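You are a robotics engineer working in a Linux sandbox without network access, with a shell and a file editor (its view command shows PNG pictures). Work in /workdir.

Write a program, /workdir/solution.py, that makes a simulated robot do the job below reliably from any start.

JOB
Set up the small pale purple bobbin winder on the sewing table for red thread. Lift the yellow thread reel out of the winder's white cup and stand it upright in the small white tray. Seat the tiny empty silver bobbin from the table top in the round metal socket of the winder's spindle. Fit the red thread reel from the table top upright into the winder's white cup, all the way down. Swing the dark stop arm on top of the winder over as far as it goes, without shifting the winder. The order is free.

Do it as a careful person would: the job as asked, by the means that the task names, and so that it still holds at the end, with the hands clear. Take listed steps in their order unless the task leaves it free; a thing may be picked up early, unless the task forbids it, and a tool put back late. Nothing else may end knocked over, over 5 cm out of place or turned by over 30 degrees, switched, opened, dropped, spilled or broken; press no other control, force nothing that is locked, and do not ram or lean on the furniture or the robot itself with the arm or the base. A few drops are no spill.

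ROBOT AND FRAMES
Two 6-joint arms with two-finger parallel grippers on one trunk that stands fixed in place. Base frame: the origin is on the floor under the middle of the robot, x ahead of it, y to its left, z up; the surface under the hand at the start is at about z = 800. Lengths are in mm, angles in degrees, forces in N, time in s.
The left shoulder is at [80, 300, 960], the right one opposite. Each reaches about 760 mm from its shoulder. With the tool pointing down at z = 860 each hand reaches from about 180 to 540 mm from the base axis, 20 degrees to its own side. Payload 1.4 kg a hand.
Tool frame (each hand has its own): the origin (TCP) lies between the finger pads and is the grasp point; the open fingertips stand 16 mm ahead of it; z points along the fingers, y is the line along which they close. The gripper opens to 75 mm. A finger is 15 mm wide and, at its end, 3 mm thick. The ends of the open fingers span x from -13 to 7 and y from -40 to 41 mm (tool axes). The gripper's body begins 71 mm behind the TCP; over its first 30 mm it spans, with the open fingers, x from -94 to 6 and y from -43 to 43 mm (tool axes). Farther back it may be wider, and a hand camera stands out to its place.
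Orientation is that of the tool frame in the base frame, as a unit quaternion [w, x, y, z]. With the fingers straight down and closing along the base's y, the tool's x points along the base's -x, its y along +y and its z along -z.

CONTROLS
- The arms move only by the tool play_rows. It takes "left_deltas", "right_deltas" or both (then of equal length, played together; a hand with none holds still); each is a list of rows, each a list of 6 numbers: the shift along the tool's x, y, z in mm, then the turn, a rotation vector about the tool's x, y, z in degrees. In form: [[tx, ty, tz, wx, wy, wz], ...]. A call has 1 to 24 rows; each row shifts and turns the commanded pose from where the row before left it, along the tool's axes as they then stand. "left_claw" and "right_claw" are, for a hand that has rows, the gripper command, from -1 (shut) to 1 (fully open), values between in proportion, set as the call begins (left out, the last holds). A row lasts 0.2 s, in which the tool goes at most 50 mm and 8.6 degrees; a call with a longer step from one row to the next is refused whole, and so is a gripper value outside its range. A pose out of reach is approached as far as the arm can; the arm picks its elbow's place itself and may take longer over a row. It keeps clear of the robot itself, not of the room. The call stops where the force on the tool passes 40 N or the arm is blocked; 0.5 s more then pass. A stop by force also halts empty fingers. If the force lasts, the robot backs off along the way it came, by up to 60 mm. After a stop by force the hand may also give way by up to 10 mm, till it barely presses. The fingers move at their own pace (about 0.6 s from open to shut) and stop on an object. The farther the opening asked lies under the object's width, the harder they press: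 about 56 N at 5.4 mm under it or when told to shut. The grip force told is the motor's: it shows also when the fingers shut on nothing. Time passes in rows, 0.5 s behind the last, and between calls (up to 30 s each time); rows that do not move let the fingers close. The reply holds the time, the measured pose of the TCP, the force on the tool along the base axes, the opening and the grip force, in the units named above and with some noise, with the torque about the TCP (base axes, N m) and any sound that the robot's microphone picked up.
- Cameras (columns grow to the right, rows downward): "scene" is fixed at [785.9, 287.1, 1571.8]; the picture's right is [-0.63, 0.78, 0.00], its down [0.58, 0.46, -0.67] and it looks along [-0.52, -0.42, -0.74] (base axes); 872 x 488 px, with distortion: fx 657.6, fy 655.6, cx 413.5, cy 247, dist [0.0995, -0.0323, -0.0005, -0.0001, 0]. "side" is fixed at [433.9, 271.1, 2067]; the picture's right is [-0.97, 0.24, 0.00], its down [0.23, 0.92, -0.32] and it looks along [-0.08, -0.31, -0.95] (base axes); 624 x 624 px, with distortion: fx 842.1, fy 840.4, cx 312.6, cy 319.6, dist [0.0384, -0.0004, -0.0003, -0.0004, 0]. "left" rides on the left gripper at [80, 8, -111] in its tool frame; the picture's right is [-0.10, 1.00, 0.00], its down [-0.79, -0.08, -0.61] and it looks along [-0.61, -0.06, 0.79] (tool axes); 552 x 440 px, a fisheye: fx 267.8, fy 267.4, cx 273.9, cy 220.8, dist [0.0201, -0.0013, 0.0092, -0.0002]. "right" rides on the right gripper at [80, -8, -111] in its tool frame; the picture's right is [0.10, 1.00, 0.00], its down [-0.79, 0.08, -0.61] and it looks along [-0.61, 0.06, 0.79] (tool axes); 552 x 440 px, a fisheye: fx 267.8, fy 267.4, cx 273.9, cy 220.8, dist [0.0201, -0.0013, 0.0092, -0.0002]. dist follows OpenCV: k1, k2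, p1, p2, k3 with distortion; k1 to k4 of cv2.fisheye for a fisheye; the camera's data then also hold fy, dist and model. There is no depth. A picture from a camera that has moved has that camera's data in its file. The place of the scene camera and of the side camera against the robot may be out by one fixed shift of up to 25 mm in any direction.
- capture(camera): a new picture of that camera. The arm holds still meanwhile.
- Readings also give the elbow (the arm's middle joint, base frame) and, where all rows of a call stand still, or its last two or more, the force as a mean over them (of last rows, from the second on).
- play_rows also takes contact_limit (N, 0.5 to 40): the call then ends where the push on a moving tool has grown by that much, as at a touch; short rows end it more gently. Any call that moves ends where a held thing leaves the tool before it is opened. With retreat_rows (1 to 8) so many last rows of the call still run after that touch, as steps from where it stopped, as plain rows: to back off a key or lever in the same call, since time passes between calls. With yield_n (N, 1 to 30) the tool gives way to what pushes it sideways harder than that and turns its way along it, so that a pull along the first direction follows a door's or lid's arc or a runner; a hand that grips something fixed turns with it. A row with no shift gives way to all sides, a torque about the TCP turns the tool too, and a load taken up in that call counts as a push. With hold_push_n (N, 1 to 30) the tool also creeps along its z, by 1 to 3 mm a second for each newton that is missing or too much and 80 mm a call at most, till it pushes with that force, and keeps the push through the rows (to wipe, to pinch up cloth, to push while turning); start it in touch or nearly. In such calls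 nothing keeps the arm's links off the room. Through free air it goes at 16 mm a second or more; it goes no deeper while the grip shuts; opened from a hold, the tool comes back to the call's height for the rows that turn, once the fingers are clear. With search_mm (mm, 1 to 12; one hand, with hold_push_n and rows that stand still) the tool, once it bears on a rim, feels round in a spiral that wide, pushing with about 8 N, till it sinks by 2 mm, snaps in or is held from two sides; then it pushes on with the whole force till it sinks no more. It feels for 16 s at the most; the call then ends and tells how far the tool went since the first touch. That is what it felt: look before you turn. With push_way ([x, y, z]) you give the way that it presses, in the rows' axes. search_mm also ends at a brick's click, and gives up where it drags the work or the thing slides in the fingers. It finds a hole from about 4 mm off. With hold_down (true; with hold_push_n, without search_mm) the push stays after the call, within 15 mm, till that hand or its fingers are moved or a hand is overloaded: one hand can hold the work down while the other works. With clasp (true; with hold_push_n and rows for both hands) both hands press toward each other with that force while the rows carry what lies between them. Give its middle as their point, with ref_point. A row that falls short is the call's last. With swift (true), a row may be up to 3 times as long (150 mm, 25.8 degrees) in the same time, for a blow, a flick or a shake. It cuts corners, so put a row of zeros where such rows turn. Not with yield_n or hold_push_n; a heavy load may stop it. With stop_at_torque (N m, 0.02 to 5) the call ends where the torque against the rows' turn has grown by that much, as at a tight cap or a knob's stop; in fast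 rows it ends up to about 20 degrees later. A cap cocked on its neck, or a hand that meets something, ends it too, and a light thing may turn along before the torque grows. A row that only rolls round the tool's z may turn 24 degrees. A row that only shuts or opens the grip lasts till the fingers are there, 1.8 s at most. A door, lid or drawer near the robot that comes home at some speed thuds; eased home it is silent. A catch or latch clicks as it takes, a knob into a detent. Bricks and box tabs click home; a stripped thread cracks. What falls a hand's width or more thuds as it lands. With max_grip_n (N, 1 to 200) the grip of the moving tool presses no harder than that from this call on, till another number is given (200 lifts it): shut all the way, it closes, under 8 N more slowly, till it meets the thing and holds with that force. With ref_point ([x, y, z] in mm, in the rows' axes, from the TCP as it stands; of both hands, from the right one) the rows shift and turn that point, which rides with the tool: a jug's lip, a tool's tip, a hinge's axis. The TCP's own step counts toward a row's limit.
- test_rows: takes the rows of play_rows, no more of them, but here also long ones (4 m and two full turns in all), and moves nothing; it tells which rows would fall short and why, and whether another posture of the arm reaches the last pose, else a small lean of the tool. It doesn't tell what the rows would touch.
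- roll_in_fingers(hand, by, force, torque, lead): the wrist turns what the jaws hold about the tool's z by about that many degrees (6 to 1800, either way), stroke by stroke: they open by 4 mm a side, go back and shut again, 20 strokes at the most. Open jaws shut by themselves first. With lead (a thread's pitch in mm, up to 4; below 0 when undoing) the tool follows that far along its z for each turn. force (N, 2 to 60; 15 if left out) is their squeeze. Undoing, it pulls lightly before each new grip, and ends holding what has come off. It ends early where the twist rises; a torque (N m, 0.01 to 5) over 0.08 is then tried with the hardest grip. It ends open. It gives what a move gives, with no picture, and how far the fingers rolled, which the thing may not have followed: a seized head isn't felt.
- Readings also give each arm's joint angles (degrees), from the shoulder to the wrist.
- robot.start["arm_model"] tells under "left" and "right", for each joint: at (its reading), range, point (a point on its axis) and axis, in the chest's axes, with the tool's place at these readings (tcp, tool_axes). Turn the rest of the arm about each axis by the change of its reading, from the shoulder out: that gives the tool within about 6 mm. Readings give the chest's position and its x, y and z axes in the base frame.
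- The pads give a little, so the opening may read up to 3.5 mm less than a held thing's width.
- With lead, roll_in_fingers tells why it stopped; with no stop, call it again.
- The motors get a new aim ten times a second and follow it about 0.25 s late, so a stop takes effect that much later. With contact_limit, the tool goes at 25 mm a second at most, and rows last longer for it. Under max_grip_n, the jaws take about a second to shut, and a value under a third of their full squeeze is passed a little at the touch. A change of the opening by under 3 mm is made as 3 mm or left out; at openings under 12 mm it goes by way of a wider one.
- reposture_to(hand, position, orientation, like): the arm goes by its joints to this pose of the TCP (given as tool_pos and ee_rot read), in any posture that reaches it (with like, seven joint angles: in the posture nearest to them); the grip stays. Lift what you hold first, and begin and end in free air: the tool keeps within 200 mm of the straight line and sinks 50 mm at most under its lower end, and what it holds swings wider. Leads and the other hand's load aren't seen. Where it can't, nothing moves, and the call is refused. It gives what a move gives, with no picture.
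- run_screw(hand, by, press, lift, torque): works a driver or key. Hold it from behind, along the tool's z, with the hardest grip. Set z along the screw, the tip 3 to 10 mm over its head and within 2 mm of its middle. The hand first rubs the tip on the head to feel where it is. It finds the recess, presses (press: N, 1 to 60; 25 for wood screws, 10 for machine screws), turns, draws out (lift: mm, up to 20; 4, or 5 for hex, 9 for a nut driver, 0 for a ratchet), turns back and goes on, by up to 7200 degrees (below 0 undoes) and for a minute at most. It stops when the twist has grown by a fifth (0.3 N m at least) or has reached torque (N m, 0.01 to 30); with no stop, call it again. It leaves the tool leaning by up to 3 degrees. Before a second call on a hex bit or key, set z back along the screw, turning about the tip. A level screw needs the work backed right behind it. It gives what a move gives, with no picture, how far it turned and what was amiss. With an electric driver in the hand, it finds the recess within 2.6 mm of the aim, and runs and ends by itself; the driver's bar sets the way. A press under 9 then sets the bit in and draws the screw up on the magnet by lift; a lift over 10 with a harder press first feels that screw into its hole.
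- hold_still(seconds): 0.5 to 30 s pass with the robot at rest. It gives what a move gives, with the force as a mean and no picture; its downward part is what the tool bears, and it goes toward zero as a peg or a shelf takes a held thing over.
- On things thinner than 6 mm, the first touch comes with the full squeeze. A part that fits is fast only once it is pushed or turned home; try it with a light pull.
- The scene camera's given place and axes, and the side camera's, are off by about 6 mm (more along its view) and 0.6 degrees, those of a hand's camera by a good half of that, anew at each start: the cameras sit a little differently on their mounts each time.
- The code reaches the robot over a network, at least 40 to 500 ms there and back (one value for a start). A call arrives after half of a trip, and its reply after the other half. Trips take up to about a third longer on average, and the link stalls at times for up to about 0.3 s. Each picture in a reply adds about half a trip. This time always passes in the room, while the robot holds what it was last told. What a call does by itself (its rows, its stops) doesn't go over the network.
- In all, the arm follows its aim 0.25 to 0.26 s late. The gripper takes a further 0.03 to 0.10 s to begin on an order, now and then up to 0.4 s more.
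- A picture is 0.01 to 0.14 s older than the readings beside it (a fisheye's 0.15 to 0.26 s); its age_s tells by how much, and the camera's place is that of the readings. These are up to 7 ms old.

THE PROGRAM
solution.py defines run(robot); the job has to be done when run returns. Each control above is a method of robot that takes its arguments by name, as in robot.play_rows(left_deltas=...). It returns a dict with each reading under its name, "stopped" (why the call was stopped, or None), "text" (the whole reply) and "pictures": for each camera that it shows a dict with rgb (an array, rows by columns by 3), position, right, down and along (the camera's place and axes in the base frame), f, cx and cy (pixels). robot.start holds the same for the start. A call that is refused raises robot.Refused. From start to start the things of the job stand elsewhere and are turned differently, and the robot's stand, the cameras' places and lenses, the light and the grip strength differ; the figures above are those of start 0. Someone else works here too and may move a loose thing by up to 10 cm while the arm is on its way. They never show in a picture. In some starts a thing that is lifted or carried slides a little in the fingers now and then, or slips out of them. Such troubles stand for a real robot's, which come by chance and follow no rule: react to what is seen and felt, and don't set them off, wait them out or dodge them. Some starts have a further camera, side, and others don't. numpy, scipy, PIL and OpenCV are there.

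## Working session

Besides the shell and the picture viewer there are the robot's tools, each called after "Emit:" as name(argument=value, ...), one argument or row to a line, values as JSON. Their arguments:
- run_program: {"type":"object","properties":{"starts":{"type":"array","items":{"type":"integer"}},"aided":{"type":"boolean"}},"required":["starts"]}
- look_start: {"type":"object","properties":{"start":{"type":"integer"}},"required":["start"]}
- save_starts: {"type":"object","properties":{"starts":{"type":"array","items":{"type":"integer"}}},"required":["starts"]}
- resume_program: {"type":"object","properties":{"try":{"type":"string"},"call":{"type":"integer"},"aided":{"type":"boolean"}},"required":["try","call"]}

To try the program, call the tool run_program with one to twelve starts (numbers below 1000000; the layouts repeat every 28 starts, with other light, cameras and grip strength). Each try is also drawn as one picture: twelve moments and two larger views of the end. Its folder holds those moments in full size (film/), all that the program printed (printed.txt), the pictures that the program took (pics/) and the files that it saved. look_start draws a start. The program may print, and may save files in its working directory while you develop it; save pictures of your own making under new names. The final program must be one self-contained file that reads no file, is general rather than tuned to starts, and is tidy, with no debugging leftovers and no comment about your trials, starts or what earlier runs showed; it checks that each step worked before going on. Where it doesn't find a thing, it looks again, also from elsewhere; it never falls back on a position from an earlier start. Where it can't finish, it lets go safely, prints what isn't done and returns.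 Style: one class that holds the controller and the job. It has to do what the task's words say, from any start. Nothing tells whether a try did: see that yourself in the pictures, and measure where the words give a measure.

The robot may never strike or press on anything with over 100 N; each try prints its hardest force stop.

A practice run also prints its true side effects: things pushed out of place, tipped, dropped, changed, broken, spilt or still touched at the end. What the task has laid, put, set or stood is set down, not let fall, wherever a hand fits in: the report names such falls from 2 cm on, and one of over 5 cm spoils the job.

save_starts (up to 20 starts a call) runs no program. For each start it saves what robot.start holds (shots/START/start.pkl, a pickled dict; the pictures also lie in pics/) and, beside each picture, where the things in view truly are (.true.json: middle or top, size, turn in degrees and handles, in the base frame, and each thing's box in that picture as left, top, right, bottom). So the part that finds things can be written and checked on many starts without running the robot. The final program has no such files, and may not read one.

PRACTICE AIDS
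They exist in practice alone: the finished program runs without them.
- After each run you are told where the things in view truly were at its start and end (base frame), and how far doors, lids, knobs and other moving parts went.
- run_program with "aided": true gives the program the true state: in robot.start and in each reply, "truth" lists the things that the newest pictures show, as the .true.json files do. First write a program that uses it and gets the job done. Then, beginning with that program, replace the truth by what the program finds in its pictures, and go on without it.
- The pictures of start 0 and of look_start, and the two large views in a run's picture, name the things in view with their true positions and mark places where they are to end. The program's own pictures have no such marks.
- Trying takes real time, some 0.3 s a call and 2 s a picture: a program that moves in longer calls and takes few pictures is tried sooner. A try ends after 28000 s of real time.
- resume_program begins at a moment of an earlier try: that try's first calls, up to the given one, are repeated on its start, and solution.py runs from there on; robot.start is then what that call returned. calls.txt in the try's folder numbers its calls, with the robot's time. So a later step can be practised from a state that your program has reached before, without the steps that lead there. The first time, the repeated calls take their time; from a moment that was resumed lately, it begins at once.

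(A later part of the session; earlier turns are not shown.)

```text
truly, at the start (base frame, mm): thread reel middle [590.0, -35.0, 883.0], turned 90.0 degrees; bobbin tray top [420.0, -110.0, 803.0], turned 90.0 degrees; empty bobbin middle [430.0, 131.0, 806.0], turned 5.0 degrees; winder spindle top [590.0, -110.0, 858.0], turned -90.0 degrees; thread reel middle [460.0, -359.0, 828.0], turned 111.0 degrees; winder reel cup top [590.0, -35.0, 855.0], turned -90.0 degrees; bobbin winder stop arm middle [580.0, -153.0, 867.0], turned to 0.0 degrees (shut 0.0, open 25.0); sewing machine power switch middle [535.0, 190.0, 832.0], turned to -0.0 degrees (shut 0.0, open 24.0); wound bobbin middle [575.0, 350.0, 866.0], turned 90.0 degrees; bobbin winder power switch middle [520.0, -145.0, 829.0], turned to -0.0 degrees (shut 0.0, open 24.0); bobbin tray middle [420.0, -110.0, 807.0], turned 90.0 degrees; sewing machine stitch dial middle [590.0, 210.0, 940.0], turned to -60.0 degrees (shut -60.0, open 60.0); sewing machine middle [642.0, 378.0, 953.0], turned -90.0 degrees; sewing machine speed dial middle [590.0, 205.0, 1040.0], turned to -60.0 degrees (shut -60.0, open 60.0); bobbin winder spindle middle [590.0, -110.0, 858.0], turned to -0.0 degrees (shut 0.0, open 360.0); sewing machine start key middle [598.0, 480.0, 975.0], slid to -0.0 (shut 0.0, open 3.0)
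truly, at the end (base frame, mm): thread reel middle [425.0, -107.0, 832.0], turned 92.0 degrees; bobbin tray top [420.0, -110.0, 803.0], turned 90.0 degrees; empty bobbin middle [591.0, -110.0, 864.0], turned -17.0 degrees; winder spindle top [590.0, -110.0, 858.0], turned -91.0 degrees; thread reel middle [588.0, -35.0, 883.0], turned 147.0 degrees; winder reel cup top [590.0, -35.0, 855.0], turned -90.0 degrees; bobbin winder stop arm middle [583.0, -141.0, 867.0], turned to 25.0 degrees (shut 0.0, open 25.0); bobbin tray middle [420.0, -110.0, 807.0], turned 90.0 degrees; bobbin winder power switch middle [520.0, -145.0, 829.0], turned to -0.0 degrees (shut 0.0, open 24.0); sewing machine start key middle [598.0, 480.0, 975.0], slid to -0.0 (shut 0.0, open 3.0); wound bobbin middle [575.0, 350.0, 866.0], turned 90.0 degrees; bobbin winder spindle middle [590.0, -110.0, 858.0], turned to -1.3 degrees (shut 0.0, open 360.0); bobbin winder middle [580.0, -90.0, 834.0], turned -90.0 degrees; sewing machine needle bar middle [638.0, 480.0, 917.0], slid to -0.0 (shut 0.0, open 18.0); sewing machine power switch middle [535.0, 190.0, 832.0], turned to -0.0 degrees (shut 0.0, open 24.0); sewing machine stitch dial middle [590.0, 210.0, 940.0], turned to -60.0 degrees (shut -60.0, open 60.0)
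truly, parts that move: bobbin winder stop arm turns from 0 (shut) to 25 (open) degrees: 0 at the start, 0 to 25 on the way, 25 at the end; sewing machine power switch turns from 0 (shut) to 24 (open) degrees: -0 at the start, -0 to -0 on the way, -0 at the end; bobbin winder power switch turns from 0 (shut) to 24 (open) degrees: -0 at the start, -0 to -0 on the way, -0 at the end; sewing machine stitch dial turns from -60 (shut) to 60 (open) degrees: -60 at the start, -60 to -60 on the way, -60 at the end; sewing machine speed dial turns from -60 (shut) to 60 (open) degrees: -60 at the start, -60 to -60 on the way, -60 at the end; bobbin winder spindle turns from 0 (shut) to 360 (open) degrees: -0 at the start, -5.8 to -0 on the way, -1.3 at the end; sewing machine start key slides from 0 (shut) to 3 (open) mm: -0 at the start, -0 to -0 on the way, -0 at the end; sewing machine needle bar slides from 0 (shut) to 18 (open) mm: -0 at the start, -0 to -0 on the way, -0 at the end

start 119: the program ran to its end; ended at 198 s after 159 calls; force stops 0; side effects: none; picture: runs/034_start119/film.png
truly, at the start (base frame, mm): thread reel middle [540.0, -35.0, 883.0], turned 90.0 degrees; bobbin tray top [370.0, -110.0, 803.0], turned 90.0 degrees; empty bobbin middle [444.0, 135.0, 806.0], turned 92.0 degrees; winder spindle top [540.0, -110.0, 858.0], turned -90.0 degrees; thread reel middle [530.0, -304.0, 828.0], turned -5.0 degrees; winder reel cup top [540.0, -35.0, 855.0], turned -90.0 degrees; bobbin winder stop arm middle [530.0, -153.0, 867.0], turned to 0.0 degrees (shut 0.0, open 25.0); sewing machine power switch middle [485.0, 190.0, 832.0], turned to -0.0 degrees (shut 0.0, open 24.0); sewing machine stitch dial middle [540.0,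 210.0, 940.0], turned to -60.0 degrees (shut -60.0, open 60.0); bobbin winder power switch middle [470.0, -145.0, 829.0], turned to -0.0 degrees (shut 0.0, open 24.0); sewing machine middle [592.0, 378.0, 953.0], turned -90.0 degrees; bobbin tray middle [370.0, -110.0, 807.0], turned 90.0 degrees; sewing machine speed dial middle [540.0, 205.0, 1040.0], turned to -60.0 degrees (shut -60.0, open 60.0); bobbin winder spindle middle [540.0, -110.0, 858.0], turned to -0.0 degrees (shut 0.0, open 360.0); sewing machine start key middle [548.0, 480.0, 975.0], slid to -0.0 (shut 0.0, open 3.0); bobbin winder middle [530.0, -90.0, 834.0], turned -90.0 degrees
truly, at the end (base frame, mm): thread reel middle [373.0, -107.0, 832.0], turned 93.0 degrees; bobbin tray top [372.0, -109.0, 803.0], turned 90.0 degrees; empty bobbin middle [540.0, -110.0, 864.0], turned 58.0 degrees; winder spindle top [540.0, -110.0, 858.0], turned -91.0 degrees; thread reel middle [539.0, -37.0, 883.0], turned 24.0 degrees; winder reel cup top [540.0, -35.0, 855.0], turned -90.0 degrees; bobbin winder stop arm middle [533.0, -141.0, 867.0], turned to 25.0 degrees (shut 0.0, open 25.0); bobbin winder power switch middle [470.0, -145.0, 829.0], turned to -0.0 degrees (shut 0.0, open 24.0); bobbin tray middle [372.0, -109.0, 807.0], turned 90.0 degrees; sewing machine start key middle [548.0, 480.0, 975.0], slid to -0.0 (shut 0.0, open 3.0); wound bobbin middle [525.0, 350.0, 866.0], turned 90.0 degrees; bobbin winder spindle middle [540.0, -110.0, 858.0], turned to -0.7 degrees (shut 0.0, open 360.0); sewing machine needle bar middle [588.0, 480.0, 917.0], slid to -0.0 (shut 0.0, open 18.0); bobbin winder middle [530.0, -90.0, 834.0], turned -90.0 degrees; sewing machine middle [592.0, 378.0, 953.0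], turned -90.0 degrees; sewing machine stitch dial middle [540.0, 210.0, 940.0], turned to -60.0 degrees (shut -60.0, open 60.0)
truly, parts that move: bobbin winder stop arm turns from 0 (shut) to 25 (open) degrees: 0 at the start, 0 to 25 on the way, 25 at the end; sewing machine power switch turns from 0 (shut) to 24 (open) degrees: -0 at the start, -0 to -0 on the way, -0 at the end; sewing machine stitch dial turns from -60 (shut) to 60 (open) degrees: -60 at the start, -60 to -60 on the way, -60 at the end; bobbin winder power switch turns from 0 (shut) to 24 (open) degrees: -0 at the start, -0 to -0 on the way, -0 at the end; sewing machine speed dial turns from -60 (shut) to 60 (open) degrees: -60 at the start, -60 to -60 on the way, -60 at the end; bobbin winder spindle turns from 0 (shut) to 360 (open) degrees: -0 at the start, -0.7 to -0 on the way, -0.7 at the end; sewing machine start key slides from 0 (shut) to 3 (open) mm: -0 at the start, -0 to -0 on the way, -0 at the end; sewing machine needle bar slides from 0 (shut) to 18 (open) mm: -0 at the start, -0 to -0 on the way, -0 at the end

start 120: the program ran to its end; ended at 250 s after 198 calls; force stops 0; side effects: none; picture: runs/034_start120/film.png
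truly, at the start (base frame, mm): thread reel middle [590.0, -85.0, 883.0], turned 90.0 degrees; bobbin tray top [420.0, -160.0, 803.0], turned 90.0 degrees; empty bobbin middle [434.0, 74.0, 806.0], turned -15.0 degrees; winder spindle top [590.0, -160.0, 858.0], turned -90.0 degrees; thread reel middle [609.0, -293.0, 828.0], turned -131.0 degrees; winder reel cup top [590.0, -85.0, 855.0], turned -90.0 degrees; bobbin winder stop arm middle [580.0, -203.0, 867.0], turned to 0.0 degrees (shut 0.0, open 25.0); bobbin tray middle [420.0, -160.0, 807.0], turned 90.0 degrees; bobbin winder power switch middle [520.0, -195.0, 829.0], turned to -0.0 degrees (shut 0.0, open 24.0); wound bobbin middle [575.0, 300.0, 866.0], turned 90.0 degrees; sewing machine power switch middle [535.0, 140.0, 832.0], turned to -0.0 degrees (shut 0.0, open 24.0); bobbin winder spindle middle [590.0, -160.0, 858.0], turned to -0.0 degrees (shut 0.0, open 360.0); sewing machine stitch dial middle [590.0, 160.0, 940.0], turned to -60.0 degrees (shut -60.0, open 60.0); bobbin winder middle [580.0, -140.0, 834.0], turned -90.0 degrees; sewing machine middle [642.0, 328.0, 953.0], turned -90.0 degrees; sewing machine start key middle [598.0, 430.0, 975.0], slid to -0.0 (shut 0.0, open 3.0)
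truly, at the end (base frame, mm): thread reel middle [423.0, -161.0, 832.0], turned 90.0 degrees; bobbin tray top [421.0, -160.0, 803.0], turned 90.0 degrees; empty bobbin middle [591.0, -160.0, 864.0], turned -42.0 degrees; winder spindle top [590.0, -160.0, 858.0], turned -95.0 degrees; thread reel middle [589.0, -86.0, 883.0], turned -111.0 degrees; winder reel cup top [590.0, -85.0, 855.0], turned -90.0 degrees; bobbin winder stop arm middle [583.0, -191.0, 867.0], turned to 25.0 degrees (shut 0.0, open 25.0); bobbin tray middle [421.0, -160.0, 807.0], turned 90.0 degrees; bobbin winder power switch middle [520.0, -195.0, 829.0], turned to -0.0 degrees (shut 0.0, open 24.0); sewing machine start key middle [598.0, 430.0, 975.0], slid to -0.0 (shut 0.0, open 3.0); bobbin winder spindle middle [590.0, -160.0, 858.0], turned to -4.8 degrees (shut 0.0, open 360.0); bobbin winder middle [580.0, -140.0, 834.0], turned -90.0 degrees; wound bobbin middle [575.0, 300.0, 866.0], turned 90.0 degrees; sewing machine needle bar middle [638.0, 430.0, 917.0], slid to -0.0 (shut 0.0, open 18.0); sewing machine presser foot middle [656.0, 470.0, 914.0], slid to 11.9 (shut 0.0, open 12.0); sewing machine middle [642.0, 328.0, 953.0], turned -90.0 degrees
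truly, parts that move: bobbin winder stop arm turns from 0 (shut) to 25 (open) degrees: 0 at the start, 0 to 25 on the way, 25 at the end; bobbin winder power switch turns from 0 (shut) to 24 (open) degrees: -0 at the start, -0 to -0 on the way, -0 at the end; sewing machine power switch turns from 0 (shut) to 24 (open) degrees: -0 at the start, -0 to -0 on the way, -0 at the end; bobbin winder spindle turns from 0 (shut) to 360 (open) degrees: -0 at the start, -7.1 to -0 on the way, -4.8 at the end; sewing machine stitch dial turns from -60 (shut) to 60 (open) degrees: -60 at the start, -60 to -60 on the way, -60 at the end; sewing machine start key slides from 0 (shut) to 3 (open) mm: -0 at the start, -0 to -0 on the way, -0 at the end; sewing machine needle bar slides from 0 (shut) to 18 (open) mm: -0 at the start, -0 to -0 on the way, -0 at the end; sewing machine presser foot slides from 0 (shut) to 12 (open) mm: 11.9 at the start, 11.9 to 11.9 on the way, 11.9 at the end

start 121: the program ran to its end; ended at 199 s after 173 calls; force stops 0; side effects: none; picture: runs/034_start121/film.png
truly, at the start (base frame, mm): thread reel middle [540.0, -35.0, 883.0], turned 90.0 degrees; bobbin tray top [370.0, -110.0, 803.0], turned 90.0 degrees; empty bobbin middle [331.0, 42.0, 806.0], turned 134.0 degrees; winder spindle top [540.0, -110.0, 858.0], turned -90.0 degrees; thread reel middle [517.0, -262.0, 828.0], turned -141.0 degrees; winder reel cup top [540.0, -35.0, 855.0], turned -90.0 degrees; bobbin winder stop arm middle [530.0, -153.0, 867.0], turned to 0.0 degrees (shut 0.0, open 25.0); wound bobbin middle [525.0, 350.0, 866.0], turned 90.0 degrees; sewing machine power switch middle [485.0, 190.0, 832.0], turned to -0.0 degrees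 (shut 0.0, open 24.0); sewing machine stitch dial middle [540.0, 210.0, 940.0], turned to -60.0 degrees (shut -60.0, open 60.0); bobbin winder power switch middle [470.0, -145.0, 829.0], turned to -0.0 degrees (shut 0.0, open 24.0); sewing machine middle [592.0, 378.0, 953.0], turned -90.0 degrees; bobbin tray middle [370.0, -110.0, 807.0], turned 90.0 degrees; sewing machine speed dial middle [540.0, 205.0, 1040.0], turned to -60.0 degrees (shut -60.0, open 60.0); bobbin winder spindle middle [540.0, -110.0, 858.0], turned to -0.0 degrees (shut 0.0, open 360.0); sewing machine start key middle [548.0, 480.0, 975.0], slid to -0.0 (shut 0.0, open 3.0)
truly, at the end (base frame, mm): thread reel middle [374.0, -104.0, 832.0], turned 94.0 degrees; bobbin tray top [371.0, -109.0, 803.0], turned 90.0 degrees; empty bobbin middle [541.0, -110.0, 864.0], turned 100.0 degrees; winder spindle top [540.0, -110.0, 858.0], turned -86.0 degrees; thread reel middle [539.0, -35.0, 883.0], turned -117.0 degrees; winder reel cup top [540.0, -35.0, 855.0], turned -90.0 degrees; bobbin winder stop arm middle [533.0, -141.0, 867.0], turned to 25.0 degrees (shut 0.0, open 25.0); bobbin winder power switch middle [470.0, -145.0, 829.0], turned to -0.0 degrees (shut 0.0, open 24.0); bobbin tray middle [371.0, -109.0, 807.0], turned 90.0 degrees; sewing machine start key middle [548.0, 480.0, 975.0], slid to -0.0 (shut 0.0, open 3.0); wound bobbin middle [525.0, 350.0, 866.0], turned 90.0 degrees; bobbin winder spindle middle [540.0, -110.0, 858.0], turned to 4.1 degrees (shut 0.0, open 360.0); sewing machine needle bar middle [588.0, 480.0, 917.0], slid to -0.0 (shut 0.0, open 18.0); bobbin winder middle [530.0, -90.0, 834.0], turned -90.0 degrees; sewing machine middle [592.0, 378.0, 953.0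], turned -90.0 degrees; sewing machine stitch dial middle [540.0, 210.0, 940.0], turned to -60.0 degrees (shut -60.0, open 60.0)
truly, parts that move: bobbin winder stop arm turns from 0 (shut) to 25 (open) degrees: 0 at the start, 0 to 25 on the way, 25 at the end; sewing machine power switch turns from 0 (shut) to 24 (open) degrees: -0 at the start, -0 to -0 on the way, -0 at the end; sewing machine stitch dial turns from -60 (shut) to 60 (open) degrees: -60 at the start, -60 to -60 on the way, -60 at the end; bobbin winder power switch turns from 0 (shut) to 24 (open) degrees: -0 at the start, -0 to -0 on the way, -0 at the end; sewing machine speed dial turns from -60 (shut) to 60 (open) degrees: -60 at the start, -60 to -60 on the way, -60 at the end; bobbin winder spindle turns from 0 (shut) to 360 (open) degrees: -0 at the start, -0 to 5.4 on the way, 4.1 at the end; sewing machine start key slides from 0 (shut) to 3 (open) mm: -0 at the start, -0 to -0 on the way, -0 at the end; sewing machine needle bar slides from 0 (shut) to 18 (open) mm: -0 at the start, -0 to -0 on the way, -0 at the end

start 122: the program ran to its end; ended at 256 s after 202 calls; force stops 0; side effects: none; picture: runs/034_start122/film.png
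truly, at the start (base frame, mm): thread reel middle [590.0, -35.0, 883.0], turned 90.0 degrees; bobbin tray top [420.0, -110.0, 803.0], turned 90.0 degrees; empty bobbin middle [421.0, 129.0, 806.0], turned 99.0 degrees; winder spindle top [590.0, -110.0, 858.0], turned -90.0 degrees; thread reel middle [419.0, -253.0, 828.0], turned -116.0 degrees; winder reel cup top [590.0, -35.0, 855.0], turned -90.0 degrees; bobbin winder stop arm middle [580.0, -153.0, 867.0], turned to 0.0 degrees (shut 0.0, open 25.0); sewing machine power switch middle [535.0, 190.0, 832.0], turned to -0.0 degrees (shut 0.0, open 24.0); wound bobbin middle [575.0, 350.0, 866.0], turned 90.0 degrees; bobbin winder power switch middle [520.0, -145.0, 829.0], turned to -0.0 degrees (shut 0.0, open 24.0); bobbin tray middle [420.0, -110.0, 807.0], turned 90.0 degrees; sewing machine stitch dial middle [590.0, 210.0, 940.0], turned to -60.0 degrees (shut -60.0, open 60.0); sewing machine middle [642.0, 378.0, 953.0], turned -90.0 degrees; sewing machine speed dial middle [590.0, 205.0, 1040.0], turned to -60.0 degrees (shut -60.0, open 60.0); bobbin winder spindle middle [590.0, -110.0, 858.0], turned to -0.0 degrees (shut 0.0, open 360.0); sewing machine start key middle [598.0, 480.0, 975.0], slid to -0.0 (shut 0.0, open 3.0)
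truly, at the end (base frame, mm): thread reel middle [423.0, -109.0, 832.0], turned 92.0 degrees; bobbin tray top [420.0, -110.0, 803.0], turned 90.0 degrees; empty bobbin middle [591.0, -110.0, 864.0], turned 68.0 degrees; winder spindle top [590.0, -110.0, 858.0], turned -99.0 degrees; thread reel middle [589.0, -36.0, 883.0], turned -97.0 degrees; winder reel cup top [590.0, -35.0, 855.0], turned -90.0 degrees; bobbin winder stop arm middle [583.0, -141.0, 867.0], turned to 25.0 degrees (shut 0.0, open 25.0); bobbin tray middle [420.0, -110.0, 807.0], turned 90.0 degrees; bobbin winder power switch middle [520.0, -145.0, 829.0], turned to -0.0 degrees (shut 0.0, open 24.0); sewing machine start key middle [598.0, 480.0, 975.0], slid to -0.0 (shut 0.0, open 3.0); wound bobbin middle [575.0, 350.0, 866.0], turned 90.0 degrees; bobbin winder spindle middle [590.0, -110.0, 858.0], turned to -9.5 degrees (shut 0.0, open 360.0); bobbin winder middle [580.0, -90.0, 834.0], turned -90.0 degrees; sewing machine needle bar middle [638.0, 480.0, 917.0], slid to -0.0 (shut 0.0, open 18.0); sewing machine power switch middle [535.0, 190.0, 832.0], turned to -0.0 degrees (shut 0.0, open 24.0); sewing machine stitch dial middle [590.0, 210.0, 940.0], turned to -60.0 degrees (shut -60.0, open 60.0)
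truly, parts that move: bobbin winder stop arm turns from 0 (shut) to 25 (open) degrees: 0 at the start, 0 to 25 on the way, 25 at the end; sewing machine power switch turns from 0 (shut) to 24 (open) degrees: -0 at the start, -0 to -0 on the way, -0 at the end; bobbin winder power switch turns from 0 (shut) to 24 (open) degrees: -0 at the start, -0 to -0 on the way, -0 at the end; sewing machine stitch dial turns from -60 (shut) to 60 (open) degrees: -60 at the start, -60 to -60 on the way, -60 at the end; sewing machine speed dial turns from -60 (shut) to 60 (open) degrees: -60 at the start, -60 to -60 on the way, -60 at the end; bobbin winder spindle turns from 0 (shut) to 360 (open) degrees: -0 at the start, -9.5 to -0 on the way, -9.5 at the end; sewing machine start key slides from 0 (shut) to 3 (open) mm: -0 at the start, -0 to -0 on the way, -0 at the end; sewing machine needle bar slides from 0 (shut) to 18 (open) mm: -0 at the start, -0 to -0 on the way, -0 at the end

start 123: the program ran to its end; ended at 215 s after 178 calls; force stops 0; side effects: none; picture: runs/034_start123/film.png
truly, at the start (base frame, mm): thread reel middle [590.0, -35.0, 883.0], turned 90.0 degrees; bobbin tray top [420.0, -110.0, 803.0], turned 90.0 degrees; empty bobbin middle [472.0, 76.0, 806.0], turned 179.0 degrees; winder spindle top [590.0, -110.0, 858.0], turned -90.0 degrees; thread reel middle [342.0, -272.0, 828.0], turned -12.0 degrees; winder reel cup top [590.0, -35.0, 855.0], turned -90.0 degrees; bobbin winder stop arm middle [580.0, -153.0, 867.0], turned to 0.0 degrees (shut 0.0, open 25.0); sewing machine power switch middle [535.0, 190.0, 832.0], turned to -0.0 degrees (shut 0.0, open 24.0); wound bobbin middle [575.0, 350.0, 866.0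], turned 90.0 degrees; bobbin winder power switch middle [520.0, -145.0, 829.0], turned to -0.0 degrees (shut 0.0, open 24.0); bobbin tray middle [420.0, -110.0, 807.0], turned 90.0 degrees; sewing machine stitch dial middle [590.0, 210.0, 940.0], turned to -60.0 degrees (shut -60.0, open 60.0); sewing machine middle [642.0, 378.0, 953.0], turned -90.0 degrees; sewing machine speed dial middle [590.0, 205.0, 1040.0], turned to -60.0 degrees (shut -60.0, open 60.0); bobbin winder spindle middle [590.0, -110.0, 858.0], turned to -0.0 degrees (shut 0.0, open 360.0); sewing machine start key middle [598.0, 480.0, 975.0], slid to -0.0 (shut 0.0, open 3.0)
truly, at the end (base frame, mm): thread reel middle [424.0, -106.0, 832.0], turned 92.0 degrees; bobbin tray top [420.0, -110.0, 803.0], turned 90.0 degrees; empty bobbin middle [590.0, -109.0, 864.0], turned 160.0 degrees; winder spindle top [590.0, -110.0, 858.0], turned -96.0 degrees; thread reel middle [588.0, -35.0, 883.0], turned 10.0 degrees; winder reel cup top [590.0, -35.0, 855.0], turned -90.0 degrees; bobbin winder stop arm middle [583.0, -141.0, 867.0], turned to 25.0 degrees (shut 0.0, open 25.0); bobbin tray middle [420.0, -110.0, 807.0], turned 90.0 degrees; bobbin winder power switch middle [520.0, -145.0, 829.0], turned to -0.0 degrees (shut 0.0, open 24.0); sewing machine start key middle [598.0, 480.0, 975.0], slid to -0.0 (shut 0.0, open 3.0); wound bobbin middle [575.0, 350.0, 866.0], turned 90.0 degrees; bobbin winder spindle middle [590.0, -110.0, 858.0], turned to -5.9 degrees (shut 0.0, open 360.0); bobbin winder middle [580.0, -90.0, 834.0], turned -90.0 degrees; sewing machine needle bar middle [638.0, 480.0, 917.0], slid to -0.0 (shut 0.0, open 18.0); sewing machine power switch middle [535.0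, 190.0, 832.0], turned to -0.0 degrees (shut 0.0, open 24.0); sewing machine stitch dial middle [590.0, 210.0, 940.0], turned to -60.0 degrees (shut -60.0, open 60.0)
truly, parts that move: bobbin winder stop arm turns from 0 (shut) to 25 (open) degrees: 0 at the start, 0 to 25 on the way, 25 at the end; sewing machine power switch turns from 0 (shut) to 24 (open) degrees: -0 at the start, -0 to -0 on the way, -0 at the end; bobbin winder power switch turns from 0 (shut) to 24 (open) degrees: -0 at the start, -0 to -0 on the way, -0 at the end; sewing machine stitch dial turns from -60 (shut) to 60 (open) degrees: -60 at the start, -60 to -60 on the way, -60 at the end; sewing machine speed dial turns from -60 (shut) to 60 (open) degrees: -60 at the start, -60 to -60 on the way, -60 at the end; bobbin winder spindle turns from 0 (shut) to 360 (open) degrees: -0 at the start, -5.9 to -0 on the way, -5.9 at the end; sewing machine start key slides from 0 (shut) to 3 (open) mm: -0 at the start, -0 to -0 on the way, -0 at the end; sewing machine needle bar slides from 0 (shut) to 18 (open) mm: -0 at the start, -0 to -0 on the way, -0 at the end
```

```bash
cd /workdir; wc -c runs/034*/printed.txt; head -30 runs/034_start118/calls.txt | cut -c1-140
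```

```text
0 runs/034_start112/printed.txt
0 runs/034_start113/printed.txt
0 runs/034_start114/printed.txt
0 runs/034_start115/printed.txt
0 runs/034_start116/printed.txt
0 runs/034_start117/printed.txt
0 runs/034_start118/printed.txt
0 runs/034_start119/printed.txt
0 runs/034_start120/printed.txt
0 runs/034_start121/printed.txt
0 runs/034_start122/printed.txt
0 runs/034_start123/printed.txt
0 total
1 3.3 s play_rows
2 5.8 s play_rows
3 6.7 s play_rows
4 6.9 s capture
5 8.0 s play_rows
6 8.2 s capture
7 13.4 s play_rows
8 14.3 s play_rows
9 14.6 s capture
10 17.1 s play_rows
11 18.1 s play_rows
12 18.2 s capture
13 20.8 s play_rows
14 21.7 s play_rows
15 21.9 s capture
16 25.1 s play_rows
17 26.1 s play_rows
18 26.3 s capture
19 33.5 s play_rows
20 37.2 s play_rows
21 38.3 s play_rows
22 39.3 s play_rows
23 39.5 s capture
24 41.6 s play_rows
25 42.5 s play_rows
26 42.7 s capture
27 44.6 s play_rows
28 45.7 s play_rows
29 46.8 s play_rows
30 48.0 s play_rows
```

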